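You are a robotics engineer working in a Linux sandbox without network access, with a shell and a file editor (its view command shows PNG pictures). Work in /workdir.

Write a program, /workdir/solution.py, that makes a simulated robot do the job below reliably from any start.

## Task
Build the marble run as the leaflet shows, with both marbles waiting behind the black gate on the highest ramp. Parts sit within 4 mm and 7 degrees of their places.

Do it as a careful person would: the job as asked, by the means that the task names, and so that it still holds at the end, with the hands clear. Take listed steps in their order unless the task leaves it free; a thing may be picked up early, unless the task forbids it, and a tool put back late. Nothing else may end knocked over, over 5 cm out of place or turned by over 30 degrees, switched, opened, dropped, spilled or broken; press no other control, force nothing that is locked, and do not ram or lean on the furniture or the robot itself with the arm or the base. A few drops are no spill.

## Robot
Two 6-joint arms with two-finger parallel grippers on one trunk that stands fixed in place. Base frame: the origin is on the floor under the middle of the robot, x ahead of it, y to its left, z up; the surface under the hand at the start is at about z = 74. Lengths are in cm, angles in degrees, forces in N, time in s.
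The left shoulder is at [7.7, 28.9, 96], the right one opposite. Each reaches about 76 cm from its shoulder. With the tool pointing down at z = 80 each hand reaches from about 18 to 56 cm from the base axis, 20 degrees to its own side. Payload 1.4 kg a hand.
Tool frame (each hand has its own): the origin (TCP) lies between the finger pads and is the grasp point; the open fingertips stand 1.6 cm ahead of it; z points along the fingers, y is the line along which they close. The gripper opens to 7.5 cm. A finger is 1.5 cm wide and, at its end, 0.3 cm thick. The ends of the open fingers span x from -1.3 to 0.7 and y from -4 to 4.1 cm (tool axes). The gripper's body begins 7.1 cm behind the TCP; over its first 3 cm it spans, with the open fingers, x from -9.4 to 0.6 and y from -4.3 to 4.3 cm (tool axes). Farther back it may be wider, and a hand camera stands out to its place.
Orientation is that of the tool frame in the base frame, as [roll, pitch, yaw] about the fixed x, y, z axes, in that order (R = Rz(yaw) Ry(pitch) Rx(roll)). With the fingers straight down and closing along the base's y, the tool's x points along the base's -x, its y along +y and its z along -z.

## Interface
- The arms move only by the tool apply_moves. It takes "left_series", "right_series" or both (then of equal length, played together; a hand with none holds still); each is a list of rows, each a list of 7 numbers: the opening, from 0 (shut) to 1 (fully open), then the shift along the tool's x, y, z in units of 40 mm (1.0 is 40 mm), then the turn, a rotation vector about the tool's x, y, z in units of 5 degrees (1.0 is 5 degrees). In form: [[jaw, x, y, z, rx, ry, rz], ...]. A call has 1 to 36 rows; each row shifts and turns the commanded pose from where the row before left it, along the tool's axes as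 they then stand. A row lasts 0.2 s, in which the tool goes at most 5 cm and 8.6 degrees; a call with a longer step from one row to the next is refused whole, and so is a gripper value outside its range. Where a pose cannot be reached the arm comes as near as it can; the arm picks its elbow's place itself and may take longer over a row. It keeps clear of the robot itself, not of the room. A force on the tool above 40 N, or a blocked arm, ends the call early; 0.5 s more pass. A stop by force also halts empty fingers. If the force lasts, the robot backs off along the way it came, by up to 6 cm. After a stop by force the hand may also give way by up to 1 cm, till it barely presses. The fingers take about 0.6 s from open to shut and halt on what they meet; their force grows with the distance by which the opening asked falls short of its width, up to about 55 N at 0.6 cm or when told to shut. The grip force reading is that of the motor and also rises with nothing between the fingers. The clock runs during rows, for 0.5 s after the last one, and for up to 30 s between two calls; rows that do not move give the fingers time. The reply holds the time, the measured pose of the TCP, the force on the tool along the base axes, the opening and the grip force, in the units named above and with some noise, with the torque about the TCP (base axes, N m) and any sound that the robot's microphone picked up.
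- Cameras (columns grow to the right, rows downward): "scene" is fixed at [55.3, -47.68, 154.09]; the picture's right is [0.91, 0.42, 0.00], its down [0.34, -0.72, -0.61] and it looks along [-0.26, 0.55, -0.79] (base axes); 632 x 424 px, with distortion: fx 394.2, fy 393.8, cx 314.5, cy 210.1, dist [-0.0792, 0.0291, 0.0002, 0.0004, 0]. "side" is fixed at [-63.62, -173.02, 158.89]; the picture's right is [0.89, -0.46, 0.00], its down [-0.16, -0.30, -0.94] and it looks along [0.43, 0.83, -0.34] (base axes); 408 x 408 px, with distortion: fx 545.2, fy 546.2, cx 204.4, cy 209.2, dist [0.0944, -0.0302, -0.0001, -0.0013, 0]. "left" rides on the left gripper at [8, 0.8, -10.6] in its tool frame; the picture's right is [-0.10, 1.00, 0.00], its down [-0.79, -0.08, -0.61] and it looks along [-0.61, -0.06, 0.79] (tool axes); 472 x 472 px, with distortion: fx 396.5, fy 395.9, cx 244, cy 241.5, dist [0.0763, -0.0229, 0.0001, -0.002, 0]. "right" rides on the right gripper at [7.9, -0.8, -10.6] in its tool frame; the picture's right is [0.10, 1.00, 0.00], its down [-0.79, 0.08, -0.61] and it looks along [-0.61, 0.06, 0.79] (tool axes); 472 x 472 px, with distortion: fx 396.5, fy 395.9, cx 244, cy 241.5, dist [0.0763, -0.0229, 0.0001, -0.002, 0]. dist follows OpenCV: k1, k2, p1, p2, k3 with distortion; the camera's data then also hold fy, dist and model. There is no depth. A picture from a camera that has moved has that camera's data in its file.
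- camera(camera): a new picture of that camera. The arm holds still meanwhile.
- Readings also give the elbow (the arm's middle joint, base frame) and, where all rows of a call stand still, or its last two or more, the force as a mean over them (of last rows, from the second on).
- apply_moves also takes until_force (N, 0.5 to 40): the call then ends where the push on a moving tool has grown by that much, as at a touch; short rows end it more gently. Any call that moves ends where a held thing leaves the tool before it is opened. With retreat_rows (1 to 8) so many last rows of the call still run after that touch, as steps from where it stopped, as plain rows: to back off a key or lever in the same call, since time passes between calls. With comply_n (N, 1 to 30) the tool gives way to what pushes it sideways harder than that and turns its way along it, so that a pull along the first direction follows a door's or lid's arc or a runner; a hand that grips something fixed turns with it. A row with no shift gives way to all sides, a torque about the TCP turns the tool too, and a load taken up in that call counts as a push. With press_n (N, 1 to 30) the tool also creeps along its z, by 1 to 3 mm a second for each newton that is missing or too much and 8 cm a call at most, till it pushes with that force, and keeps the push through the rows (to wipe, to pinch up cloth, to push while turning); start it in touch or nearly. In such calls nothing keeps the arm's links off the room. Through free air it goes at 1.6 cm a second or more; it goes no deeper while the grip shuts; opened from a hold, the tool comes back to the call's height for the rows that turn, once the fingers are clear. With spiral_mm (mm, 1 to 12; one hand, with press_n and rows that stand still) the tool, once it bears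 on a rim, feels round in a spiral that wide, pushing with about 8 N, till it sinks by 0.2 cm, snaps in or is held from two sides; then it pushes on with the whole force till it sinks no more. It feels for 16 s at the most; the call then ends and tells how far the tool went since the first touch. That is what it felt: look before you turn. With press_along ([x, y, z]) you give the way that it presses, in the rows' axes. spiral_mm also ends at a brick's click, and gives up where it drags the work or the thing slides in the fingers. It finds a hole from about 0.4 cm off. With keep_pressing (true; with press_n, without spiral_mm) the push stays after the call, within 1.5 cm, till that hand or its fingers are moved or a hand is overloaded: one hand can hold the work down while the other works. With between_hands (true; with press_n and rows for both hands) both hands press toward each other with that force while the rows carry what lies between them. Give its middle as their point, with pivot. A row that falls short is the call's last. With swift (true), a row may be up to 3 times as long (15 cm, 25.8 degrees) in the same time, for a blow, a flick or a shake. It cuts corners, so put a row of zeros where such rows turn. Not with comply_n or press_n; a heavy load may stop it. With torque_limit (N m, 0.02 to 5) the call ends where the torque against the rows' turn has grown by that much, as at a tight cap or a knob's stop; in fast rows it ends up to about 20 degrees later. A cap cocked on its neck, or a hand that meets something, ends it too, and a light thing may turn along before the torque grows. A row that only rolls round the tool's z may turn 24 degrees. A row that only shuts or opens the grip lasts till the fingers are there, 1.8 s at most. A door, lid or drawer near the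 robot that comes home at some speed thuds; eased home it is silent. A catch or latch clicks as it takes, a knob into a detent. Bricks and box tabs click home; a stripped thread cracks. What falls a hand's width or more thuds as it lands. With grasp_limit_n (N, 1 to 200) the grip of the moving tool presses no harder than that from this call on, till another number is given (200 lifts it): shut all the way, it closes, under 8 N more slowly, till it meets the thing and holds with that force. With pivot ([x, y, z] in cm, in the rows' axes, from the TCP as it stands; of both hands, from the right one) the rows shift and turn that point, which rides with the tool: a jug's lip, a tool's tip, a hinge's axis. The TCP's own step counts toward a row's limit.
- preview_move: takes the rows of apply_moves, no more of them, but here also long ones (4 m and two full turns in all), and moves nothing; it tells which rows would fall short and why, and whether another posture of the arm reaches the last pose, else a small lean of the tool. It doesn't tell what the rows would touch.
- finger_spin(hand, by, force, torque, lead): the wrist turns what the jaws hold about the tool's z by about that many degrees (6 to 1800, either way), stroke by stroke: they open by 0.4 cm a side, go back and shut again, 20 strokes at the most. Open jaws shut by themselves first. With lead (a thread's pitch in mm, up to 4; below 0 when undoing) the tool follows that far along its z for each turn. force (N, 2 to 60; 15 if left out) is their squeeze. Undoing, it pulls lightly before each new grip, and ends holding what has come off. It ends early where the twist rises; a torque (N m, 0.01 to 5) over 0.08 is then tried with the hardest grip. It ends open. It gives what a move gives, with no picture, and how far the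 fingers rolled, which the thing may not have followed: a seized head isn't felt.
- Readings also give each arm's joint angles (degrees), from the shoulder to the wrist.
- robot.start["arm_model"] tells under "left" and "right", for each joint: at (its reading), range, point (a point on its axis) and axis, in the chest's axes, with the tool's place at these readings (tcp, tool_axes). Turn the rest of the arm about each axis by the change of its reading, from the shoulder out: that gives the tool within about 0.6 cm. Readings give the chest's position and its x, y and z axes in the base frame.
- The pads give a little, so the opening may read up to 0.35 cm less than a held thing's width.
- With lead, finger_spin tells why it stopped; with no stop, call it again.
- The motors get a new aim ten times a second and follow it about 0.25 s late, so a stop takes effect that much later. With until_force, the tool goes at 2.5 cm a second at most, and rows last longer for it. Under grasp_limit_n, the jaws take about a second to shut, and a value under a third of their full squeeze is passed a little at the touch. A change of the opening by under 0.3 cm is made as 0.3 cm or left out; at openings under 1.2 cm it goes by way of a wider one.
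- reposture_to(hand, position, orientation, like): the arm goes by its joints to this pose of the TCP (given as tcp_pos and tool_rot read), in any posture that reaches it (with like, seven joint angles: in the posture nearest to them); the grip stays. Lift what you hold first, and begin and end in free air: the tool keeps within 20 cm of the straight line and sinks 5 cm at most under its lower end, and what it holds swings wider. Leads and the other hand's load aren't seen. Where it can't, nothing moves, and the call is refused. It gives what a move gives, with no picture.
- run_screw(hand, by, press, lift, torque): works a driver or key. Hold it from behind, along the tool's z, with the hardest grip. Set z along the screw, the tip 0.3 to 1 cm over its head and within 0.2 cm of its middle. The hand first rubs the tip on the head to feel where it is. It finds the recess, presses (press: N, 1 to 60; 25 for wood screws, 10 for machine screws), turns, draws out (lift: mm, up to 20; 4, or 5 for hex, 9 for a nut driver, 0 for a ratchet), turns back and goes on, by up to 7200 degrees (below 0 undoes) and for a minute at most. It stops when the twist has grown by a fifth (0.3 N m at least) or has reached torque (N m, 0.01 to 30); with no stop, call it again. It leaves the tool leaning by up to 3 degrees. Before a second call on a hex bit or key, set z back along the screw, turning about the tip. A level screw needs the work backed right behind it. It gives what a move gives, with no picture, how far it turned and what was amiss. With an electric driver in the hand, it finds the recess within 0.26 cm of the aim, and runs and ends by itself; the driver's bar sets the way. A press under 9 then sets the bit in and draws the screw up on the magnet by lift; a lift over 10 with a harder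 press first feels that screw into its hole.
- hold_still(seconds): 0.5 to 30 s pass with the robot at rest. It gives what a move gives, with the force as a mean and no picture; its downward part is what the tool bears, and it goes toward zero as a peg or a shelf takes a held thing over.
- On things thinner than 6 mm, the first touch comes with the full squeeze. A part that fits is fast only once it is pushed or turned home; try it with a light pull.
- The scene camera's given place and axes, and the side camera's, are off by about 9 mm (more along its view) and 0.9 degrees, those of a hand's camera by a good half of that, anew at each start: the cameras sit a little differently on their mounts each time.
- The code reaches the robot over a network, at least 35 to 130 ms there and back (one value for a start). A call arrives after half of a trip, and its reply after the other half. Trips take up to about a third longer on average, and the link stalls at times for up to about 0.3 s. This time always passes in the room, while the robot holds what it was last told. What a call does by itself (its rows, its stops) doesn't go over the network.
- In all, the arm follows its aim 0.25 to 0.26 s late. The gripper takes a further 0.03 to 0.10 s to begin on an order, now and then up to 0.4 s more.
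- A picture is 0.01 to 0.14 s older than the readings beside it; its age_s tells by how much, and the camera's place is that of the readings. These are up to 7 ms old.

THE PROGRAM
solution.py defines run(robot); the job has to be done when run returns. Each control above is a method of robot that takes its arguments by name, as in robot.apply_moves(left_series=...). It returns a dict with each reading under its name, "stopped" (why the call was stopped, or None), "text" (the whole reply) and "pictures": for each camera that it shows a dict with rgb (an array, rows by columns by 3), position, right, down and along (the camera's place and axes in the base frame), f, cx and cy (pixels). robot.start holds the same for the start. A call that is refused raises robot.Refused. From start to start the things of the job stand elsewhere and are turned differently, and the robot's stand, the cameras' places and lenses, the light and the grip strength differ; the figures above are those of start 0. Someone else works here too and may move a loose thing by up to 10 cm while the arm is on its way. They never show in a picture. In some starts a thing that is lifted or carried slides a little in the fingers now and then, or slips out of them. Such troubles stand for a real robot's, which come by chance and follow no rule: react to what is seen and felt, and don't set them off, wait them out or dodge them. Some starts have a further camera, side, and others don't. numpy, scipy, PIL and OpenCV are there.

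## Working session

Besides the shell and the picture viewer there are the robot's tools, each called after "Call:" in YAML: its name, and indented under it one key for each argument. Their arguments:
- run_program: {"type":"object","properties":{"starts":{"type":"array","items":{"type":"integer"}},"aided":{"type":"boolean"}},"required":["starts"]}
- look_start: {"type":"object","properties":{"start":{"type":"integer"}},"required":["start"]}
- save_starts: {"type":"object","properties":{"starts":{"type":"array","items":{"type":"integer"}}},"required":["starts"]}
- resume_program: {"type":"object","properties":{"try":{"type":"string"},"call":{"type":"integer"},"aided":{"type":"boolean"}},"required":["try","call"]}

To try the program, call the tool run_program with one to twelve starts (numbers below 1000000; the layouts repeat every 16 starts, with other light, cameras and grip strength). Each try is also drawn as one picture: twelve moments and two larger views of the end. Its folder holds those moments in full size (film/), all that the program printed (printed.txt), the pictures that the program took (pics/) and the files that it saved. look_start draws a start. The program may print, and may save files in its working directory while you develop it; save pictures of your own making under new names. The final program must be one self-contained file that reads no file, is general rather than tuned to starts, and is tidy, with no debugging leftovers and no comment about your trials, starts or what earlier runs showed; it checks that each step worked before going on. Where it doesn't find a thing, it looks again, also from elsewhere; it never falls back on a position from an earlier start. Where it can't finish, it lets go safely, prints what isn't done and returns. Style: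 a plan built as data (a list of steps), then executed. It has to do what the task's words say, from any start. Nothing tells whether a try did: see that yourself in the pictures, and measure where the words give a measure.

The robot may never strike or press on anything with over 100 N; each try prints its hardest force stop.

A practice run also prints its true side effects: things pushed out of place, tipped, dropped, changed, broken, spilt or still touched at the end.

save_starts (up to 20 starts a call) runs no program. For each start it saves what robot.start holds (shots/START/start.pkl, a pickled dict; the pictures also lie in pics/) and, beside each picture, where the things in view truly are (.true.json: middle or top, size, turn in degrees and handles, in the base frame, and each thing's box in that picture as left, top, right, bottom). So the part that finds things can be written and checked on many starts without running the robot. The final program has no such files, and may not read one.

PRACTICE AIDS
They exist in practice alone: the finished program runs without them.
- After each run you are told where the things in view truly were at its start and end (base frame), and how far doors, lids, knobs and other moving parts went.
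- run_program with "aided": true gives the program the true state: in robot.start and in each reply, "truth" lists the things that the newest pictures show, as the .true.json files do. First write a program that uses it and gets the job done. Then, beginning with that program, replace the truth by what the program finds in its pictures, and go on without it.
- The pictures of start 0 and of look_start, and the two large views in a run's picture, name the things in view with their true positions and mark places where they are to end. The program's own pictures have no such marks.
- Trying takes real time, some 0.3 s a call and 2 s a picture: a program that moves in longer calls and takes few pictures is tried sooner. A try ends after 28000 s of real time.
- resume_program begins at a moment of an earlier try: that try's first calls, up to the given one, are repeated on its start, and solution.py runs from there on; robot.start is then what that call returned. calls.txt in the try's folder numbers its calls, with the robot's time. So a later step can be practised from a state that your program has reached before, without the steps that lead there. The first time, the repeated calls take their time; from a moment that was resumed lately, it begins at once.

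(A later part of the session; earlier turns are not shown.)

```bash
cd /workdir && cat src/g_plan.py; cat st; cat lg | head -40
```

```text
# ---------------------------------------------------------------- planning

LOOK_BACK = 7.0             # how far before a grasp the hand stops to look
LIFT = 4.5                  # how far a part is first moved from where it stood
MEETING = ((22, -12, 99), (38, 12, 113))        # where one hand may pass a part to the other
HAND_OVER = 3.0             # what that costs, against grasps that are awkward or tight
# turn: which symmetry of the part is meant; away: the way by which the open hand comes and goes.
Hold = collections.namedtuple('Hold', 'arm grasp turn cost away', defaults=[backed])
Site = collections.namedtuple('Site', 'pose rise watch')        # watch: the point to keep in sight
PARKS = [np.array([*angles, 75, 90, 0.0]) for angles in (
    (-42, -38, 87), (-30, -35, 85), (5, -35, 85), (-15, -10, 65), (5, -10, 65))]


class Planner:
    """Chooses postures and paths that keep clear of everything known."""

    def __init__(self, world):
        self.world = world
        self.random = np.random.default_rng(0)
        self.failed = collections.Counter()
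        self.slack = 0.0            # how much of the usual room round a grasp is done without

    def way(self, arm, goal, caution=1.0):
        """Legs of a joint path to a posture, each with its pace; None if there is none."""
        load = [dot for thing in self.world.carried(arm) for dot in apply(thing.local, thing.kind.dots)]
        margin, opening = caution * (3.0 if arm.calibrated else 5.0), arm.width if load else arm.opening

        def clear(qs):
            return self.world.clearance(arm, qs, opening, (), load, self.world.other(arm).q)

        ends = np.array([arm.q, goal])
        at_ends, places = clear(ends), arm.tool(ends)[:, :3, 3]

        def leg(a, b):
            path = np.linspace(a, b, int(arm.lengths(np.linspace(a, b, 6)).sum() / 1.5) + 2)
            tcp = arm.tool(path)[:, :3, 3]
            if arm.chain.room(path).min() < min(2, arm.chain.room(ends).min() - 0.1):
                return None
            away = np.linalg.norm(tcp[:, None] - places, axis=2)
            need = np.minimum(at_ends, 0.7 * caution * at_ends) - 0.2 + 0.15 * caution * away
            need = np.minimum(need.min(axis=1), margin)
            if (clear(path[::4]) < need[::4]).any():
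                return None
            gaps = clear(path)
            pace = np.clip(0.6 * ndimage.minimum_filter1d(gaps, 5), 0.9, 3.6)
            return (path, pace[1:]) if (gaps >= need).all() else None

        legs = {}
        for vias in itertools.islice(self.detours(arm, *ends), 120):
            stops = [tuple(q) for q in (arm.q, *vias, goal)]
            for pair in zip(stops, stops[1:]):
                if pair not in legs:
                    legs[pair] = leg(*pair)
                if legs[pair] is None:
                    break
            else:
                return [legs[pair] for pair in zip(stops, stops[1:])]
        return None

    def detours(self, arm, start, goal):
        """Lists of postures to pass through, the plainest first."""
        def higher(q):
            tool = arm.tool(q)
            straight, room = arm.joints_for(np.array([raised(tool, 6), backed(tool, 6), raised(tool, 13)]))
            return [*straight[room > 3], *(q - np.eye(6)[1] * lift for lift in (12, 25, 40))]

        yield []
        firsts, lasts = higher(start), higher(goal)
        for via in lasts + firsts + PARKS:
            yield [via]
        yield from sorted(itertools.product(firsts, lasts), key=lambda two: np.abs(two[0] - start).sum()
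                          + np.abs(two[1] - goal).sum())
        yield from itertools.product(firsts[:1], PARKS, lasts[:1])
        while True:
            first, last = (vias[self.random.integers(len(vias))] for vias in (firsts, lasts))
            middle = (first + last) / 2 + self.random.normal(size=6) * (20, 15, 15, 15, 20, 25)
            yield [first, middle - np.eye(6)[1] * 10, last][self.random.integers(2):]

    def viewpoints(self, arm, point, distances, margin):
        """Postures from which the hand's camera looks down at a point, the steepest first."""
        eyes = []
        for slope, distance, side, roll in itertools.product(
                (15, 30, 45), distances, range(0, 360, 30), range(-60, 61, 30)):
            axes = turn(EZ * side) @ turn(EY * (180 - slope)) @ turn(EZ * (roll + 90))
            eyes.append(pose(point - distance * axes[:, 2], axes @ turn(-13 * EX)))
        qs, room = arm.joints_for(np.array(eyes) @ inverse(arm.mount))
        qs = qs[(room > 5) & (np.abs(qs[:, 4] - 90) < 45)]
        return qs[self.world.clearance(arm, qs, 7.5) > margin] if len(qs) else qs

    def park(self, arm, eye):
        """The resting posture that hides the least of the table from the scene camera."""
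        table = np.array(list(itertools.product(range(20, 66, 5), range(-45, 46, 5), [TABLE + 3])))
        rays = unit(table - eye)

        def hidden(q):
            tool = arm.tool(q)
            to = np.r_[arm.balls(q), apply(tool, [(-3, 0, -8), (-1, 0, -2)])] - eye
            return (((to ** 2).sum(axis=1) - (rays @ to.T) ** 2) < 6 ** 2).any(axis=1).sum()

        return min(PARKS, key=lambda q: hidden(q) + 0.1 * q[0])

    @staticmethod
    def awkward(arm, qs, room):
        """A cost for postures near a limit, with a bent wrist, or with the camera looking level."""
        tools = arm.tool(qs)
        tilt = np.degrees(np.arccos(np.clip(-tools[..., 2, 2], -1, 1)))
        gaze = (tools @ arm.mount)[..., 2, 2]
        return (np.maximum(9 - room, 0) / 5 + np.abs(qs[..., 4] - 90) / 150 + np.abs(qs[..., 5]) / 500
                + tilt / 100 + 2 * np.maximum(gaze + 0.6, 0))

    def holds(self, arm, thing, grasps, site):
        """The best way, for each grasp, in which an arm can take a part from a site or leave it there."""
        best, (place, rise, watch) = {}, site
        jaws = {(grasp.width, grasp.opening) for grasp in grasps}
        for away, (width, opening) in itertools.product((withdrawn, raised, eased), jaws):
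            pairs = [(i, same) for i, grasp in enumerate(grasps) for same in thing.kind.same
                     if grasp.opening == opening and i not in best]
            if not pairs:
                continue
            tools = place @ np.array([same @ grasps[i].tool for i, same in pairs])
            qs, room = arm.joints_for(np.stack([tools, away(tools, 3), away(tools, LOOK_BACK),
                                                raised(tools, rise / 2), raised(tools, rise)], axis=1))
            room = room.min(axis=1)
            able = np.flatnonzero((room > 2.5) & ((tools[:, 2, 2] < -0.7) | (away is withdrawn)))
            if len(able):
                able = able[self.world.clearance(arm, qs[able, 0], opening, [thing]) > 0.2 - self.slack]
            if not len(able):
                continue
            gaps = self.world.clearance(arm, qs[able].reshape(-1, 6), opening, [thing])
            gaps = (gaps.reshape(-1, 5) - (0, 0.1, 0.3, 0.1, 0.2)).min(axis=1)
            for narrow in (width, (width + opening) / 2):
                gaps = np.minimum(gaps, self.world.clearance(arm, qs[able, 0], narrow, [thing]))
            costs = self.awkward(arm, qs[able, 0], room[able]) + 2 * np.maximum(1.2 - gaps, 0)
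            costs += 1.5 * self.world.screened((tools[able] @ arm.mount)[:, :3, 3], watch, [thing])
            costs += [self.failed[self.key(arm, tool)] for tool in tools[able]]
            for cost, gap_left, k in sorted(zip(costs, gaps, able)):
                i, same = pairs[k]
                if (gap_left > 0.2 - self.slack and i not in best
                        and (not self.world.daring or arm.allowed(qs[k, 2::-1], opening))):
                    best[i] = Hold(arm, grasps[i], same, cost, away)
        return best

    def opening(self, arm, grasp, thing, path):
        """The widest opening that leaves the fingers as much room outside as toward the part."""
        def room(opening):
            return self.world.clearance(arm, path, opening, [thing], (), self.world.other(arm).q).min()

        least = room(grasp.opening) - 0.05
        for opening in np.minimum(grasp.opening + np.array([2.0, 1.4, 0.8, 0.4]), 7.5):
            if room(opening) > min(least, (opening - grasp.width) / 2 - 0.2):
                return opening
        return grasp.opening

    def resting_site(self, thing):
        """A free place between the fixtures where a held part can be laid down, with the hold."""
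        world, arm, kind = self.world, thing.carrier, thing.kind
        grasp, (base,) = arm.grasp._replace(tool=inverse(thing.local)), world.named('base')
        spots = itertools.product(base.centre[0] + np.arange(-3, 13, 5), range(-40, 41, 5))
        for spot in sorted(spots, key=lambda spot: np.linalg.norm(spot - thing.centre[:2])):
            for rest, yaw in itertools.product(kind.rests, range(0, 360, 45)):
                place = flat(*spot, world.ground(np.r_[spot, 0])[1] + 0.3, yaw) @ rest
                level = {world.ground(corner) for corner in apply(place, kind.box.corners)}
                dots = apply(raised(place, 1.5), kind.dots)[None]
                if (len(level) == 1 and (base, DECK) not in level
                        and world.distances(dots, np.zeros(1), [thing]) > 1.2):
                    hold = self.holds(arm, thing, [grasp], Site(place, LIFT, place[:3, 3])).get(0)
                    if hold:
                        return place @ hold.turn, hold.away
        raise Trouble(f'no place to lay the {thing.name} down')

    @staticmethod
    def key(arm, tool):
        """Grasps that come from about the same side count as one when they fail."""
        return arm.name, *np.rint(tool[:3, :2].ravel() * 1.5), *np.rint(tool[:3, 3] / 8)

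    @functools.lru_cache(None)
    def offers(self, arm):
        """Postures in which an arm can hold a part out to the other, and to which it then backs off."""
        tools = np.tile(np.eye(4), (12000, 1, 1))
        tools[:, :3, :3] = Rotation.random(len(tools), self.random).as_matrix()
        tools[:, :3, 3] = self.random.uniform(*MEETING, (len(tools), 3))
        qs, room = arm.joints_for(np.stack([tools, backed(tools, LOOK_BACK)], axis=1))
        return qs[(room.min(axis=1) > 6) & (tools[:, 2, 2] < 0.2)][:600]

    @staticmethod
    def backdrop(arm, tools):
        """A cost for tool poses whose camera sees what is held against anything but the table."""
        eyes = (tools @ arm.mount)[:, :3, 3]
        rays = unit(tools[:, :3, 3] - eyes)
        spots = eyes + rays * (eyes[:, 2:] - TABLE) / np.maximum(-rays[:, 2:], 0.05)
        return ramp_up(np.abs(spots[:, :2] - (47, 0)) - (17, 32), 0, 12).max(axis=1)

    def hand_overs(self, giver, grasp, thing, wanted):
        """Those of the wanted grasps by which the other hand can take over: index, hold, postures."""
        taker, kind = self.world.other(giver), thing.kind
        offers, dark = self.offers(giver), 4 if thing.name == 'gate' else 0.5
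        tools, body = giver.tool(offers[:, 0]), hand_shape(grasp.opening, False)
        strain = self.awkward(giver, offers[:, 0], giver.chain.room(offers[:, 0]))
        strain += dark * self.backdrop(giver, tools)
        for i, same in itertools.product(wanted, kind.same[::len(kind.same) // 40 + 1]):
            second = kind.grasps[i]
            across = inverse(grasp.tool) @ same @ second.tool
            dots, radii = hand_dots(second.opening)
            dots = apply(np.array([across, backed(across, 3), pose((0, 0, 3)) @ across]), dots)
            gap_left = np.inf
            for solid in body.solids[::-1]:
                gap_left = min(gap_left, (solid.distance(dots) - radii).min())
                if gap_left < 0.4:
                    break
            else:
                takes = tools @ across
                qs, room = taker.joints_for(np.stack([takes, backed(takes, LOOK_BACK)], axis=1))
                room = room.min(axis=1)
                costs = strain + self.awkward(taker, qs[:, 0], room) + 2 * dark * self.backdrop(taker, takes)
                order = [k for k in np.argsort(costs + 99 * (room < 7))[:12] if room[k] > 7]
                costs[order] += [4 * self.failed[self.key(taker, takes[k])] for k in order]
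                order.sort(key=lambda k: costs[k])
                if order:
                    eye = (backed(across, 4) @ taker.mount)[:3, 3]
                    beyond = eye + 2 * (apply(inverse(grasp.tool), kind.dots) - eye)
                    cost = (costs[order[0]] / 4 + HAND_OVER + max(1.5 - gap_left, 0)
                            + dark * body.hides(eye, beyond).mean())
                    yield i, Hold(taker, second, same, cost), list(zip(offers[order], qs[order]))

    def meeting(self, first, hold, thing, postures):
        """The first of the giver's postures at which both arms keep clear of all else."""
        clearance, load = self.world.clearance, apply(inverse(first.grasp.tool), thing.kind.dots)
        for (offer, retreat), reaches in postures:
            apart = np.linalg.norm(hold.arm.balls(reaches)[:, :, None] - first.arm.balls(offer), axis=3)
            if ((apart - BALL_RADII - BALL_RADII[:, None]).min() > 2
                    and clearance(first.arm, offer[None], first.grasp.opening, [thing], load) > 3
                    and clearance(first.arm, retreat[None], 7.5, [thing]) > 1.5
                    and clearance(hold.arm, reaches, hold.grasp.opening, [thing]).min() > 3
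                    and clearance(hold.arm, reaches[1:], hold.grasp.opening, [thing], partner=offer) > 1):
                return offer
        return None

    def choose(self, things, seat):
        """The first of some parts that can be brought to a seat, and how; with less room if need be."""
        for (self.slack, self.world.daring), thing in itertools.product(((0, 0), (0.4, 0), (0.4, 1.3)), things):
            actions = self.route(thing, seat)
            if actions:
                return thing, actions
        return None, None

    def route(self, thing, seat):
        """The cheapest actions that bring a part to its seat: (verb, hold, the giver's posture)."""
        queue, count = [], itertools.count()
        usable = [grasp for grasp in thing.kind.grasps if self.slack or grasp.cost < TRICKY]
        ends = {arm: self.holds(arm, thing, usable, seat) for arm in self.world.arms}
        least = {arm: min((end.cost + end.grasp.cost for end in found.values()), default=np.inf)
                 for arm, found in ends.items()}

        def push(estimate, *entry):
            if estimate < np.inf:
                heapq.heappush(queue, (estimate, next(count), *entry))

        def reached(cost, hold, end, actions):
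            if end:
                push(cost + end.cost + end.grasp.cost, 'done', cost, end, [*actions, ('put', end, None)], None)
            push(cost + HAND_OVER + 0.5 + least[self.world.other(hold.arm)], 'once', cost, hold, actions, None)
            if len(actions) < 2:
                push(cost + 2 * HAND_OVER + 3 + least[hold.arm], 'twice', cost, hold, actions, None)

        if thing.carrier in self.world.arms:
            arm = thing.carrier
            grasp = arm.grasp._replace(tool=inverse(thing.local))
            reached(0, Hold(arm, grasp, None, 0), self.holds(arm, thing, [grasp], seat).get(0), [])
        else:
            site = Site(thing.pose, thing.kind.lift, thing.centre)
            for arm in self.world.arms:
                for i, hold in self.holds(arm, thing, usable, site).items():
                    reached(hold.cost + 0.5 * hold.grasp.cost, hold, ends[arm].get(i), [('take', hold, None)])
        effort, passed = 0, set()
        while queue and effort < 30000:
            _, _, verb, cost, hold, actions, extra = heapq.heappop(queue)
            other = self.world.other(hold.arm)
            if verb == 'done':
                return actions
            if verb == 'pass':
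                first, i, postures = extra
                offer = None if (hold.arm, i) in passed else self.meeting(first, hold, thing, postures)
                if offer is not None:
                    passed.add((hold.arm, i))
                    reached(cost, hold, ends[hold.arm].get(i), [*actions, ('pass', hold, offer)])
            else:
                wanted = ends[other] if verb == 'once' else range(len(usable))
                effort += len(wanted)
                for i, second, postures in self.hand_overs(hold.arm, hold.grasp, thing, wanted):
                    end = ends[other].get(i)
                    rest = end.cost + end.grasp.cost if end else HAND_OVER + least[hold.arm]
                    push(cost + second.cost + rest, 'pass', cost + second.cost, second, actions, (hold, i, postures))
        return None
#!/usr/bin/env python3
"""st RUN: final accuracy per start from the run's last truth, and trouble counts"""
import sys,glob,re,collections
for d in sorted(glob.glob(f'/workdir/runs/{sys.argv[1]}*'),key=lambda d:int(d.split('start')[-1])):
    try: L=open(d+'/log.txt').read().split('\n')
    except OSError: print(d,'no log'); continue
    step=None; press=collections.Counter(); passes=0
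    for l in L:
        if ' WORK ' in l: step=l.split('WORK ')[1]
        if 'lined up' in l: press[step]+=1
    print(d.split('/')[-1],'tries:',*[f"{k.replace('ramp on the ','r-').replace(' post','')}:{v}" for k,v in press.items() if v>1],'| troubles',sum('TROUBLE' in l for l in L),'stops',sum('STOP' in l for l in L),'forget',sum('forget' in l for l in L),L[-2][:40])
#!/bin/bash
# lg RUN[_startN] [from-pattern] [-v]
f=$(ls -d /workdir/runs/$1* | head -1)/log.txt
sed -n "/${2:-WORK}/,\$p" $f | grep -v "^  \|Traceback" | { if [ "$3" = -v ]; then cat; else grep -v "\]   \. "; fi; } | sed 's/np.float64//g; s/  */ /g; s/\[ /[/g; s/ \]/]/g; s/\([ [-]\)0\./\1./g; s/ base \[[0-9., -]*\][-0-9]*$//' | cut -c1-200
```

```bash
cd /workdir && cat extra.py && ./lg 033_start15 | head -150
```

```text
def F(arm): return np.array(DEV['reply'][arm.name + '_wrist_force'])
def tr(name, near):
    T = [t for t in DEV['truth'] if name.split()[-1] in t['name'].split() and name.split()[0] in t['name'] and 'board' not in t['name'] and (name != 'marble' or 'glass' in t['name'])]
    return min(T, key=lambda t: np.linalg.norm(near - t['centre']), default=None)
def rel(thing):
    b = tr('base', thing.centre); t = tr(thing.name, thing.centre)
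    if not b or not t: return ''
    B = flat(*b['centre'][:2], DECK, b['yaw']); mine = apply(inverse(DEV['world'].named('base')[0].pose), thing.centre); true = apply(inverse(B), t['centre'])
    DEV['base'] = b
    return f"TRUE {true} yaw {wrap(t['yaw'] - b['yaw']):.0f} tilt {t['tilt']} err {mine - true} base {b['centre'][:2]}{b['yaw']:.0f}"
def lastfit(p, k=-1): f = DEV['shots'][p]['fits'][k]; return '%.2f/%d' % (f['match'], f['count'])
spy(Builder, 'work', None, lambda b, s: note('WORK', s.label))
spy(Planner, 'route', lambda p, r, t, *a: note('route', t.name, t.centre, r and [f"{v} {h.arm.name} {h.cost:.1f} {h.grasp.tool[:3, 3].round(1)} {h.grasp.tool[:3, 2].round(1)}" for v, h, o in r]))
def _keep(tag): return lambda b, f, *a: DEV.__setitem__(tag, f)
spy(Builder, 'sight_build', _keep('fb')); 
spy(Builder, 'sight_held', _keep('fh'))
def _sh(b, f, p, t, *a):
    if not DEV.get('placing'): note('  held by', p.arm.name, '%.2f/%d' % (f.match, f.count), f.x)
spy(Builder, 'sight_held', _sh); spy(Builder, 'sight_offered', _sh)
def _ps(s, r, *a):
    DEV['placing'] = False; h, b = DEV['fh'], DEV['fb']
    note('  . see h %.2f' % s.height, 'miss', s.arm.miss(s.goal(s.step.depth), s.foot, True)[0][[0, 1, 3, 4, 5]], 'held %.2f/%d' % (h.match, h.count), h.x[[0, 2, 4]], *(['build %.2f/%d' % (b.match, b.count), b.x[:3]] if b else ['NO BUILD']))
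spy(Placing, 'sight', _ps, lambda s, *a: DEV.__setitem__('placing', True))
spy(Placing, 'line_up', lambda s, r, *a: note('  lined up h %.2f' % s.height, s.arm.miss(s.goal(s.step.depth), s.foot, True)[0][[0, 1, 3, 4, 5]], 'bias', s.bias, rel(s.thing)))
spy(Placing, 'press', lambda s, r, h: note('  pressed to %.2f: h %.2f' % (h, s.height), 'F', F(s.arm), 'slid', DEV['fh'].x[[0, 2, 4]], rel(s.thing)))
spy(Builder, 'sight_loose', lambda b, f, p, t: note('  loose', t.name, t.centre, lastfit(p.n), DEV['shots'][p.n]['fits'][-1]['x']))
spy(World, 'register', lambda w, f, p, t: note('  . board', '%.2f/%d' % (f.match, f.count), f.x))
spy(Arm, 'grip', lambda a, r, o, *f: note('  grip', a.name, o, a.width))
spy(Arm, 'follow', lambda a, r, p, *x, **k: np.abs(a.q - p[-1]).max() > 0.6 and note('  . follow', a.name, a.q - p[-1]))
def _p0(a, s): DEV['q0'] = a.q; DEV['k0'] = np.where(s > 0, *a.stiction[::-1])
spy(Arm, 'pulse', lambda a, r, s: note('  . pulse', s, '->', a.q - DEV['q0'], 'K', DEV['k0'][s != 0]), _p0)
def _s0(a, aims, **k): DEV['s0'] = (a.name, a.q, a.aim, np.array(aims))
spy(Arm, 'send', lambda a, r, aims, **k: DEV.setdefault('sends', []).append((*DEV['s0'], a.q, F(a), DEV['calls'])), _s0)
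_ti = Trouble.__init__
def _trouble(s, *a): _ti(s, *a); note('TROUBLE', *a)
Trouble.__init__ = _trouble

def _vd(b, r, p, s):
    F_ = DEV['shots'][p.n]['fits']; t = b.built[s.label]
    note('  CHECK', s.label, r[0], *['%.2f/%d/%.1f' % (f['match'], f['count'], f['share']) for f in F_[-3:]], '' if r[1] is None else six_of(inverse(t.pose) @ r[1]), rel(t))
spy(Builder, 'verdict', _vd)
spy(World, 'learn_colours', lambda w, r, p, b: note('  . wood', np.median(w.woods[p.arm], axis=0)))
[40c 15p 29s] WORK cup
[40c 15p 31s] route cup [41.7 -28.43 76.34] ['take right 1.4 [. . 2.3] [-.3 . -1.]', 'put right 1.5 [. . 2.3] [-.3 . -1.]']
[43c 16p 31s] loose cup [41.46 -28.16 76.2] .71/130 [. -. -. . .03 .]
[45c 17p 32s] loose cup [41.48 -28.16 76.23] .69/136 [-.01 -.01 -.03 -.4 .31 -.01]
[48c 17p 32s] grip right 0 5.85
[50c 18p 33s] held by right .72/148 [-.01 .01 -.03 .14 -.01 .05]
[50c 18p 33s] WORK cup
[50c 18p 33s] route cup [41.4 -28.1 80.53] ['put right 1.6 [-. -. 2.3] [-.3 . -1.]']
[59c 22p 35s] lined up h 1.10 [. . .16 .24 .03] bias [. . .] TRUE [5.96 6.95 2.5] yaw 179 tilt 0 err [.01 -.13 .]
[63c 23p 35s] pressed to -.58: h .02 F [.3 -.3 -.9] slid [. . -.] TRUE [5.93 6.76 1.4] yaw 179 tilt 0 err [-.01 -.13 .02]
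[64c 23p 35s] grip right 7.5 7.49
[66c 24p 35s] CHECK cup right .70/244/0.4 .70/118/0.8 .72/118/0.8 [-.08 -.01 -.02 -.09 -.04 -.] TRUE [5.91 6.66 1.4] yaw 179 tilt 0 err [.09 -.06 .]
[66c 24p 35s] WORK blue post
[66c 24p 36s] route blue post [49.17 -34.47 78.37] ['take right 1.5 [-.2 . 2.2] [. . -1.]', 'put right .2 [-.2 . 2.2] [. . -1.]']
[69c 25p 37s] loose blue post [49.52 -35.18 77.01] .64/103 [.26 -.17 .05 .38 2.55 .19]
[69c 25p 37s] TROUBLE the way to the blue post is not as planned
[69c 25p 37s] WORK blue post
[69c 25p 38s] route blue post [49.53 -35.29 77.85] ['take right 1.1 [.5 . 2.] [-.6 . -.8]', 'put right 1.2 [.5 . 2.] [-.6 . -.8]']
[71c 26p 38s] loose blue post [50.03 -34.66 77.74] .59/102 [.06 -.19 .05 .72 -1.02 .08]
[73c 27p 38s] loose blue post [49.92 -34.76 77.83] .77/102 [.01 -.22 .05 -.32 -.95 -.47]
[77c 27p 38s] grip right 0 1.92
[79c 28p 39s] held by right .74/80 [.04 -. -.1 -.03 .11 .11]
[79c 28p 39s] WORK blue post
[79c 28p 39s] route blue post [49.72 -34.67 82.2] ['put right 1.2 [.4 -. 1.9] [-.6 . -.8]']
[96c 36p 42s] lined up h 3.00 [.03 -.01 .05 -.4 -.07] bias [. . .] TRUE [5.87 -.63 3.9] yaw 1 tilt 1 err [.01 -.07 .]
[100c 37p 42s] pressed to 1.10: h 1.17 F [-2.5 -1.9 -2.] slid [-. . .] TRUE [6.02 -.95 2.1] yaw 1 tilt 0 err [-.01 .01 -.03]
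[103c 38p 42s] pressed to -.40: h -.00 F [-3.3 -2.2 .] slid [. . -.] TRUE [6.02 -.95 .9] yaw 1 tilt 0 err [-.02 .02 -.]
[104c 38p 42s] grip right 5.6 5.62
[106c 39p 43s] CHECK blue post right .62/402/0.6 .65/76/0.7 .67/76/0.7 [.04 -.02 .01 .06 -.01 -.3] TRUE [6.02 -.95 .9] yaw 1 tilt 0 err [-.02 -.05 .]
[106c 39p 43s] WORK ramp on the blue post
[106c 39p 43s] route ramp [52.6 25.44 78.49] ['take left .6 [-4.9 . 4.5] [.3 . -.9]', 'put left 1.6 [-4.9 . 4.5] [.3 . -.9]']
[110c 40p 44s] loose ramp [52.53 25.56 78.55] .79/281 [.03 .01 . .45 .53 -.07]
[112c 41p 45s] loose ramp [52.5 25.57 78.56] .80/259 [.05 . .01 .44 -.17 -.22]
[114c 41p 45s] grip left 0 3.74
[116c 42p 45s] held by left .75/216 [.13 .01 .07 -.06 .74 .66]
[116c 42p 45s] WORK ramp on the blue post
[116c 42p 45s] route ramp [52.34 25.33 82.71] ['put left 1.4 [-5. . 4.7] [.3 . -.9]']
[132c 49p 48s] lined up h 2.59 [.01 -.01 .27 -.5 .15] bias [. . .] TRUE [6.05 -1.46 7.6] yaw 90 tilt 1 err [.04 -.06 -.06]
[136c 50p 49s] pressed to 1.10: h 1.63 F [-1.4 1.9 -.7] slid [-. . -.] TRUE [6.14 -1.48 6.7] yaw 90 tilt 1 err [-.02 -.02 -.12]
[139c 51p 49s] pressed to -.40: h .61 F [-5.6 9.7 -.7] slid [. -. .] TRUE [6.14 -1.48 5.6] yaw 90 tilt 1 err [-.02 -.08 -.04]
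[142c 52p 49s] pressed to -.90: h .02 F [-.8 .4 .] slid [-. . -.] TRUE [6.14 -1.48 5.] yaw 90 tilt 1 err [-.06 -.13 -.03]
[143c 52p 49s] grip left 7.1 7.15
[144c 52p 49s] resync left
[146c 53p 50s] CHECK ramp on the blue post right .81/436/0.4 .79/280/0.8 .79/282/0.8 [-.05 -.08 -.01 .22 .26 -.1] TRUE [6.03 -1.56 5.] yaw 90 tilt 0 err [-.03 -.04 -.05]
[146c 53p 50s] WORK green post
[146c 53p 51s] route green post [50.4 -27.11 79.65] ['take right 1.2 [-.4 . 3.8] [.5 . -.9]', 'put right .9 [-.4 . 3.8] [.5 . -.9]']
[151c 54p 51s] loose green post [50.25 -27.22 79.54] .87/136 [.16 -.01 . .69 -.26 .15]
[153c 55p 52s] loose green post [50.26 -27.19 79.59] .80/154 [.17 -.03 -.01 .59 -.35 -.55]
[157c 55p 52s] grip right 0 1.92
[159c 56p 52s] held by right .79/116 [-. -.01 .04 .18 1.42 -.14]
[159c 56p 52s] WORK green post
[159c 56p 53s] route green post [50.2 -27.11 83.89] ['put right .9 [-.5 . 3.9] [.5 . -.9]']
[168c 60p 55s] lined up h 2.72 [-.04 -. -.23 -.17 -.1] bias [. . .] TRUE [-1.05 -6.01 5.6] yaw 1 tilt 0 err [-.02 .23 -.18]
[172c 61p 55s] pressed to 1.10: h 1.91 F [-1.5 -1.3 -1.4] slid [.01 -.06 1.84] TRUE [-.86 -6.04 4.8] yaw 0 tilt 2 err [-.11 .21 -.19]
[178c 64p 56s] lined up h 2.00 [.25 -.06 -1.15 2.84 -.67] bias [.16 .03 -.19] TRUE [-.93 -6.53 5.3] yaw 1 tilt 1 err [-.09 .18 -.8]
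[182c 65p 57s] pressed to 1.10: h 1.41 F [-1.8 -1.2 -1.2] slid [-. . .] TRUE [-1.04 -5.91 4.7] yaw 1 tilt 4 err [-.1 .13 -.77]
[185c 66p 57s] pressed to -.40: h .43 F [-3.3 -1.7 -1.1] slid [-.07 -.09 1.66] TRUE [-.99 -5.61 3.7] yaw 0 tilt 5 err [-.09 .32 -.75]
[188c 67p 58s] pressed to -.90: h .30 F [-3.1 -1.8 -1.2] slid [. . .] TRUE [-.97 -5.52 3.6] yaw 0 tilt 6 err [-.13 .41 -.79]
[189c 67p 58s] grip right 5.6 5.62
[191c 68p 58s] CHECK green post right .60/792/0.6 .85/77/0.5 .93/77/0.5 [-.02 .11 -.19 -.54 -.1 -.9] TRUE [-.94 -5.93 2.7] yaw 0 tilt 0 err [-.06 -.07 .]
[191c 68p 58s] WORK ramp on the green post
[191c 68p 59s] route ramp [45.86 24.28 78.38] ['take left .5 [-5.1 . 4.5] [.2 . -1.]', 'put left .2 [-5.1 . 4.5] [.2 . -1.]']
[195c 69p 60s] loose ramp [46.12 23.75 78.47] .63/498 [-.01 .03 .09 .02 1.41 -.04]
[197c 70p 60s] loose ramp [46.23 23.82 78.53] .70/407 [. .05 .12 .26 .59 -.11]
[199c 70p 60s] grip left 0 3.74
[201c 71p 61s] held by left .60/372 [-. . -.05 .43 -.17 .87]
[201c 71p 61s] WORK ramp on the green post
[201c 71p 61s] route ramp [46.2 23.8 83.01] ['put left .2 [-5.1 -. 4.6] [.2 . -1.]']
[216c 78p 65s] lined up h 2.82 [. .02 .02 .08 -.14] bias [. . .] TRUE [-1.53 -5.83 11.5] yaw 1 tilt 1 err [.04 -.16 -.14]
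[220c 79p 66s] pressed to 1.10: h 1.49 F [-4.3 3.4 -1.4] slid [. . -.] TRUE [-1.53 -5.83 10.1] yaw 1 tilt 1 err [.01 -.18 -.06]
[223c 80p 66s] pressed to -.40: h .04 F [-2.4 2.7 -1.1] slid [-. -. -.] TRUE [-1.53 -5.83 8.7] yaw 0 tilt 1 err [.01 -.14 -.11]
[224c 80p 66s] grip left 7.1 7.12
[226c 81p 67s] CHECK ramp on the green post right .59/1026/0.6 .75/411/1.0 .75/411/1.0 [.08 .07 -. .14 -.03 -.42] TRUE [-1.55 -5.93 8.6] yaw 0 tilt 0 err [-.05 -.07 -.05]
[226c 81p 67s] WORK yellow post
[226c 81p 67s] route yellow post [56.14 -35.06 81.41] ['take right .7 [-.4 . 5.6] [.5 . -.9]', 'put right 1.8 [-.4 . 5.6] [.5 . -.9]']
[227c 81p 68s] resync left
[230c 82p 68s] loose yellow post [55.79 -35. 81.39] .80/127 [.36 -.03 -.03 .42 1.04 -1.07]
[233c 83p 68s] loose yellow post [55.93 -34.86 81.38] .83/121 [.47 -.04 -.07 .26 .51 -1.27]
[237c 83p 68s] grip right 0 1.9
[239c 84p 69s] held by right .87/118 [-.19 .03 .12 .19 -.37 -.11]
[239c 84p 69s] WORK yellow post
[239c 84p 69s] route yellow post [56.16 -34.89 85.79] ['put right 1.9 [-.6 -. 5.8] [.5 . -.9]']
[260c 94p 74s] lined up h 3.21 [.04 .01 -.15 -.29 -.08] bias [. . .] TRUE [-5.98 1.25 7.8] yaw 91 tilt 1 err [-.09 -.03 -.09]
[264c 95p 74s] pressed to 1.10: h 1.53 F [-.5 -.2 -.8] slid [. -. .] TRUE [-5.93 .94 6.2] yaw 91 tilt 1 err [-.14 .03 -.17]
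[267c 96p 75s] pressed to -.40: h -.12 F [-.3 -.4 -1.1] slid [. -. .] TRUE [-5.91 1.04 4.5] yaw 91 tilt 0 err [-.2 -.04 -.12]
[268c 96p 75s] grip right 5.0 5.02
[270c 97p 75s] CHECK yellow post right .80/314/0.2 .81/95/0.5 .87/98/0.5 [-.01 .03 -.02 -.45 .13 .49] TRUE [-6.01 1.05 4.5] yaw 90 tilt 0 err [.01 -.05 .]
[270c 97p 75s] WORK ramp on the yellow post
[270c 97p 79s] route ramp [40. 22.48 78.65] ['take left 1.0 [-5. . 4.5] [.5 . -.9]', 'pass right 3.8 [.6 . 3.5] [-.8 . -.6]', 'put right 2.4 [.6 . 3.5] [-.8 . -.6]']
[274c 98p 80s] loose ramp [39.95 22.67 78.34] .80/298 [-.01 .04 .15 -.37 -.06 -.13]
[276c 99p 80s] loose ramp [39.93 22.61 78.41] .79/286 [-.02 .04 .18 -.53 .33 -.02]
[278c 99p 80s] grip left 0 3.74
[280c 100p 80s] held by left .75/265 [.06 -.01 -.06 -.4 -.22 -.04]
[280c 100p 80s] WORK ramp on the yellow post
[280c 100p 81s] route ramp [39.92 22.53 82.93] ['pass right 3.6 [2.1 . 3.4] [-.6 . -.8]', 'put right 1.9 [2.1 . 3.4] [-.6 . -.8]']
[283c 101p 81s] held by left .57/265 [-.04 -.02 .06 -.49 .35 .01]
[285c 102p 82s] held by right .56/362 [-.07 .13 .24 -.75 .18 -.06]
[287c 103p 82s] held by right .56/368 [-.07 .05 -.12 .24 -.12 .17]
[291c 103p 82s] grip right 0 3.72
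[292c 103p 82s] grip left 7.1 7.15
[295c 104p 82s] held by right .53/332 [-.05 -. -.06 .53 .41 .21]
[295c 104p 82s] WORK ramp on the yellow post
[295c 104p 83s] route ramp [23.77 -7.54 102.01] ['put right 2.0 [2.1 . 3.5] [-.7 -. -.8]']
[309c 111p 86s] lined up h 3.12 [.01 .04 .07 .27 -.94] bias [. . .] TRUE [-6.05 2.07 15.1] yaw -90 tilt 1 err [.06 -.46 .19]
[313c 112p 87s] pressed to 1.10: h 2.42 F [.2 -1.7 -.5] slid [. . .] TRUE [-6.09 2.48 14.4] yaw -91 tilt 2 err [.07 -.49 .19]
[325c 118p 90s] lined up h 2.97 [. .01 -. .15 -.09] bias [-.1 -.02 .] TRUE [-6.15 2.09 14.8] yaw -90 tilt 1 err [.14 -.56 .33]
[329c 119p 90s] pressed to 1.10: h 2.45 F [-3. -1.9 -.4] slid [. . .] TRUE [-6.28 2.51 14.4] yaw -90 tilt 2 err [.1 -.47 .22]
[341c 125p 93s] lined up h 3.01 [-.03 -.02 -.21 .03 -.9] bias [.1 .02 -.] TRUE [-6.13 2.19 15.] yaw -90 tilt 1 err [.1 -.41 .17]
[345c 126p 94s] pressed to 1.10: h 2.39 F [-3.8 -3.9 .4] slid [. . .] TRUE [-6.09 2.48 14.4] yaw -91 tilt 2 err [.05 -.44 .16]
[353c 130p 96s] lined up h 3.10 [. -.01 -.46 .09 -.86] bias [-.2 -.04 .] TRUE [-6.07 1.97 15.] yaw -90 tilt 1 err [.07 -.55 .26]
[357c 131p 96s] pressed to 1.10: h 2.48 F [-2.3 -2.2 .6] slid [-. . -.] TRUE [-6.2 2.4 14.4] yaw -91 tilt 2 err [.12 -.49 .26]
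[371c 138p 100s] lined up h 3.08 [.01 -.02 -.46 .11 .36] bias [.2 .04 -.] TRUE [-6.15 2.09 15.1] yaw -90 tilt 1 err [.1 -.24 .14]
[375c 139p 100s] pressed to 1.10: h 2.34 F [. -.2 .6] slid [-. . -.] TRUE [-6.19 2.5 14.3] yaw -90 tilt 1 err [.04 -.29 .2]
[391c 147p 104s] lined up h 3.15 [-. .04 -.09 .57 -.01] bias [. . -.] TRUE [-6.07 1.97 15.1] yaw -90 tilt 1 err [.09 -.34 .22]
[395c 148p 104s] pressed to 1.10: h 2.55 F [-1.7 -2.9 -.5] slid [-. . -.] TRUE [-6.32 2.32 14.4] yaw -90 tilt 2 err [.12 -.5 .32]
[405c 153p 107s] lined up h 3.26 [-.01 -.03 .06 .17 -1.06] bias [-.29 -.06 .] TRUE [-6.1 1.78 15.1] yaw -90 tilt 1 err [.09 -.42 .32]
[409c 154p 108s] pressed to 1.10: h .69 F [-.7 -1.1 .1] slid [-. . -.] TRUE [-5.93 1.55 12.9] yaw -91 tilt 0 err [. .03 -.07]
[412c 155p 108s] pressed to -.40: h .07 F [.1 -1.2 -.3] slid [-. . -.] TRUE [-6.08 1.27 12.3] yaw -90 tilt 0 err [-.02 .04 -.08]
[413c 155p 109s] grip right 7.1 7.12
[415c 156p 109s] CHECK ramp on the yellow post right .69/391/0.2 .74/332/0.9 .74/332/0.9 [.12 -.07 .09 .64 .03 -.17] TRUE [-6.03 1.56 12.2] yaw -90 tilt 0 err [.03 .04 -.05]
[415c 156p 109s] WORK red post
[415c 156p 110s] route red post [56.45 -27.28 83.22] ['take right .8 [-.4 . 7.4] [.5 . -.9]', 'put right 1.0 [-.4 . 7.4] [.5 . -.9]']
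[417c 157p 110s] loose red post [56.05 -27.45 83.07] .90/132 [.34 .12 .07 .62 1.89 -.05]
[420c 158p 110s] loose red post [56.33 -27.48 83.07] .93/183 [.3 .11 .1 .61 1.85 -.86]
[424c 158p 110s] grip right 0 1.92
[426c 159p 110s] held by right .90/117 [-.07 .01 -.06 -.24 -.33 .23]
[426c 159p 110s] WORK red post
[426c 159p 111s] route red post [56.38 -27.43 87.59] ['put right 1.0 [-.4 -. 7.3] [.5 -. -.9]']
[445c 168p 115s] lined up h 3.22 [-.01 .04 -.1 .06 -.18] bias [. . .] TRUE [.94 5.93 9.6] yaw 1 tilt 1 err [.01 .25 -.08]
[449c 169p 115s] pressed to 1.10: h 1.95 F [2.5 .9 .3] slid [-.03 .02 2.41] TRUE [.92 5.83 8.4] yaw 1 tilt 2 err [.02 .28 -.15]
[457c 173p 117s] lined up h 2.81 [.02 -.04 -.06 -.15 -.12] bias [.08 .02 -.15] TRUE [.86 6.04 9.1] yaw 1 tilt 1 err [.05 .17 -.14]
[461c 174p 117s] pressed to 1.10: h 1.38 F [.7 -.2 -.3] slid [. -. .] TRUE [.95 6.02 7.7] yaw 1 tilt 0 err [.1 .2 -.17]
[464c 175p 118s] pressed to -.40: h .02 F [-.2 .3 -.8] slid [. -. .] TRUE [.95 6.02 6.3] yaw 1 tilt 0 err [.09 .24 -.13]
[465c 175p 118s] grip right 5.0 5.02
[467c 176p 118s] CHECK red post right .76/281/0.1 .79/94/0.4 .86/131/0.4 [-.04 .02 -.02 -.32 .11 .] TRUE [.94 5.93 6.3] yaw 1 tilt 0 err [.06 .07 -.]
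[467c 176p 118s] WORK ramp on the red post
[467c 176p 125s] route ramp [33.7 21.31 78.75] ['take left .2 [-5. . 4.5] [. . -1.]', 'pass right 3.7 [. -.6 1.] [. 1. .3]', 'pass left 3.9 [.6 . 3.5] [-.8 . -.6]', 'put left 3.8 [.6 . 3.5] [-.8 . -.6
[470c 177p 126s] loose ramp [33.58 20.97 78.36] .73/415 [-.02 -.02 .13 .23 -.09 -.12]
[472c 178p 126s] loose ramp [33.67 20.98 78.47] .71/411 [-.01 -.01 .12 .5 -.5 -.15]
[474c 178p 126s] grip left 0 3.74
[476c 179p 126s] held by left .68/367 [.06 -.01 -.03 -.13 .05 -.63]
[476c 179p 126s] WORK ramp on the red post
[476c 179p 132s] route ramp [33.6 20.98 82.97] ['pass right 3.7 [. -.6 1.] [. 1. .3]', 'pass left 3.9 [.6 . 3.5] [-.8 . -.6]', 'put left 3.8 [.6 . 3.5] [-.8 . -.6]']
[479c 180p 133s] held by left .64/367 [. -. -.02 -.21 .04 -.43]
[481c 181p 133s] held by right .80/257 [-.27 -.28 .12 -.73 .21 -.21]
[482c 181p 133s] resync right
[484c 182p 133s] held by right .72/326 [. .08 .04 -1.37 -1.05 -.45]
[486c 182p 133s] grip right 0 2.83
[487c 182p 133s] grip left 7.1 7.15
[490c 183p 134s] held by right .76/322 [.65 -. -.98 .27 .07 .13]
```

```bash
cd /workdir && cat replay.py | head -80; cat view.py | head -50; python3 view.py 033_start15 3 0.9 103 104 111 64 169 197
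```

```text
from dev import *
load('a_geom','b_vision','c_parts','d_chain','e_arm','f_world','g_plan','h_job')
class Fake:
    class Refused(Exception): pass
    def __init__(s,start): s.start=start
    def reposture_to(s,**k): raise s.Refused
def dump(run): return pickle.load(open(sorted(glob.glob(f'/workdir/runs/{run}*'))[0]+'/dev.pkl','rb'))
def restore(b,S):
    w=b.world; w.things=[Thing(t['name'],w.kinds[t['name']],t['local']) for t in S['things']]
    for t,d in zip(w.things,S['things']):
        c=d['carrier']; vars(t).update(d); t.carrier=None if c is None else w.things[c] if isinstance(c,int) else w.arms[c=='left']
    for a,d in zip(w.arms,S['arms']): vars(a).update(d); a.grasp=a.grasp and Grasp(*a.grasp)
    for k,v in S.get('woods',{}).items(): w.woods[k and w.arms[k=='left']]=v
    b.checked=set(S.get('checked',S['built']))
    b.built={k:w.things[i] for k,i in S['built'].items()}
def state(run,k=-1,pic=None):
    """builder at k-th work() (or at picture pic, with that picture)"""
    D=dump(run) if isinstance(run,str) else run; b=Builder(Fake(D['start']))
    if pic is None: restore(b,D['states'][k]); return b
    S=D['shots'][pic]; restore(b,S['state']); d=dict(S['data']); d['rgb']=cv2.imdecode(d['rgb'],1)
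    b.world.robot.camera=lambda camera: {'pictures':{camera:d}}
    return b,b.world.look(S['arm'] and b.world.arms[S['arm']=='left'])
def nearest(w,arm,q,opening,load=(),skip=()):
    """what is closest, for one posture"""
    balls,(dots,radii)=arm.balls(q[None]),hand_dots(opening); dots=apply(arm.tool(q[None]),np.r_[dots,np.reshape(load,(-1,3))]); radii=np.r_[radii,np.zeros(len(load))]; out=[]
    for t in w.things:
        if t.carrier is not arm and t not in skip:
            o=[x for x in w.things if x is not t]; out+=[(round(w.distances(dots,radii,o)[0],1),t.name+' hand'),(round(w.distances(balls,BALL_RADII,o)[0],1),t.name+' arm')]
    out.append((round(float((dots[0,:,2]-radii).min()-TABLE),1),'table'))
    out.append((round(min((s.distance(np.r_[dots[0],balls[0]])-np.r_[radii,BALL_RADII]-.5).min() for s in STAND),1),'stand'))
    return [(float(a),b) for a,b in sorted(out)[:3]], round(float(w.clearance(arm,q[None],opening,skip,load,w.other(arm).q)[0]),1)
def why(b,arm,thing,site,top=4):
    w=b.world; place,rise,watch=site; rows=[]
    for away in (withdrawn,raised):
      for i,g in enumerate(thing.kind.grasps):
        tools=place@np.array([s@g.tool for s in thing.kind.same])
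        qs,room=arm.joints_for(np.stack([tools,away(tools,3),away(tools,LOOK_BACK),raised(tools,rise/2),raised(tools,rise)],axis=1))
        for k in range(len(tools)):
            if room[k].min()>-3:
                gaps=w.clearance(arm,qs[k],g.opening,[thing])
                rows.append((min(gaps.min()-0.2,(room[k].min()-2.5)/3),away.__name__,i,g.width,tools[k][:3,2].round(2),room[k].round(1),gaps.round(1),qs[k][gaps.argmin()],g.opening))
    rows.sort(key=lambda r:-r[0])
    for r in rows[:top]: print('    ',arm.name,*r[1:-2],nearest(w,arm,r[-2],r[-1],skip=[thing])[0][:2])
def site_of(b,step):
    seat=b.seat(step); return Site(seat, step.depth + 3, apply(seat, step.foot) + (step.depth + 0.3) * EZ)
def at_call(D,call): return state(D,k=max(i for i,s in enumerate(D['states']) if s['call']==call))
"""view.py RUN cols scale n[:fitindex,..|all|none][@x0,y0,x1,y1] ...   (hand pics rotated 180; crop after rotation)"""
from dev import *
run=sorted(glob.glob(f'/workdir/runs/{sys.argv[1]}*'))[0]; D=pickle.load(open(run+'/dev.pkl','rb')); k=float(sys.argv[3]); ims=[]
for a in sys.argv[4:]:
    a,_,crop=a.partition('@'); n,_,sel=a.partition(':'); S=D['shots'][int(n)]
    im=cv2.imdecode(S['data']['rgb'],1); im=np.clip(255*(im/255)**0.8,0,255).astype(np.uint8); im=cv2.resize(im,None,fx=k,fy=k,interpolation=cv2.INTER_CUBIC); F=S['fits']
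    if sel=='none': F=[]
    elif sel and sel!='all': F=[F[int(i)] for i in sel.split(',')]
    elif not sel:
        best={}
        for f in F:
            if all(f['known']): best[(tuple(f['names']),tuple(np.round(f['poses'][0][:2,3]/4)))]=f
            elif any(t[0]==f['names'][0] and np.linalg.norm(t[1][:3,3]-f['poses'][0][:3,3])<1e-6 for t in (D['shots'].get(int(n)+1) or {'things':D['end']})['things']): best[id(f)]=f
        F=list(best.values())
    for f in F:
        for u,h in zip(f['px'],f['hits'] if len(f['hits'])==len(f['px']) else np.zeros(len(f['px']))):
            x,y=np.rint((u+.5)*k-.5).astype(int); im[y:y+1+(k>2),x:x+1+(k>2)]=(0,255,0) if h>.4 else (255,0,255)
    if S['arm']: im=im[::-1,::-1]
    if crop: x0,y0,x1,y1=(int(int(v)*k) for v in crop.split(',')); im=im[y0:y1,x0:x1]
    im=np.ascontiguousarray(im); cv2.putText(im,f"{n} {S['arm']}",(3,14),0,0.5,(255,255,0),1); ims.append(im)
    print(n,S['arm'],*[f"{'+'.join(x[:5] for x in f['names'])} {f['match']:.2f}/{f['count']}" for f in F][:14],sep='; ')
sheet(ims,int(sys.argv[2]))
103; right; ramp 0.56/368
104; right; ramp 0.53/332
111; right; ramp 0.71/334; base+blue +green+yello+cup+ramp+ramp 0.68/211
64; right; green 0.66/110; base+blue +cup+ramp 0.62/690
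169; right; red p 0.82/112; base+blue +green+yello+cup+ramp+ramp+ramp 0.77/241
197; right; marbl+post +gate 0.64/324; gate 0.68/95
```

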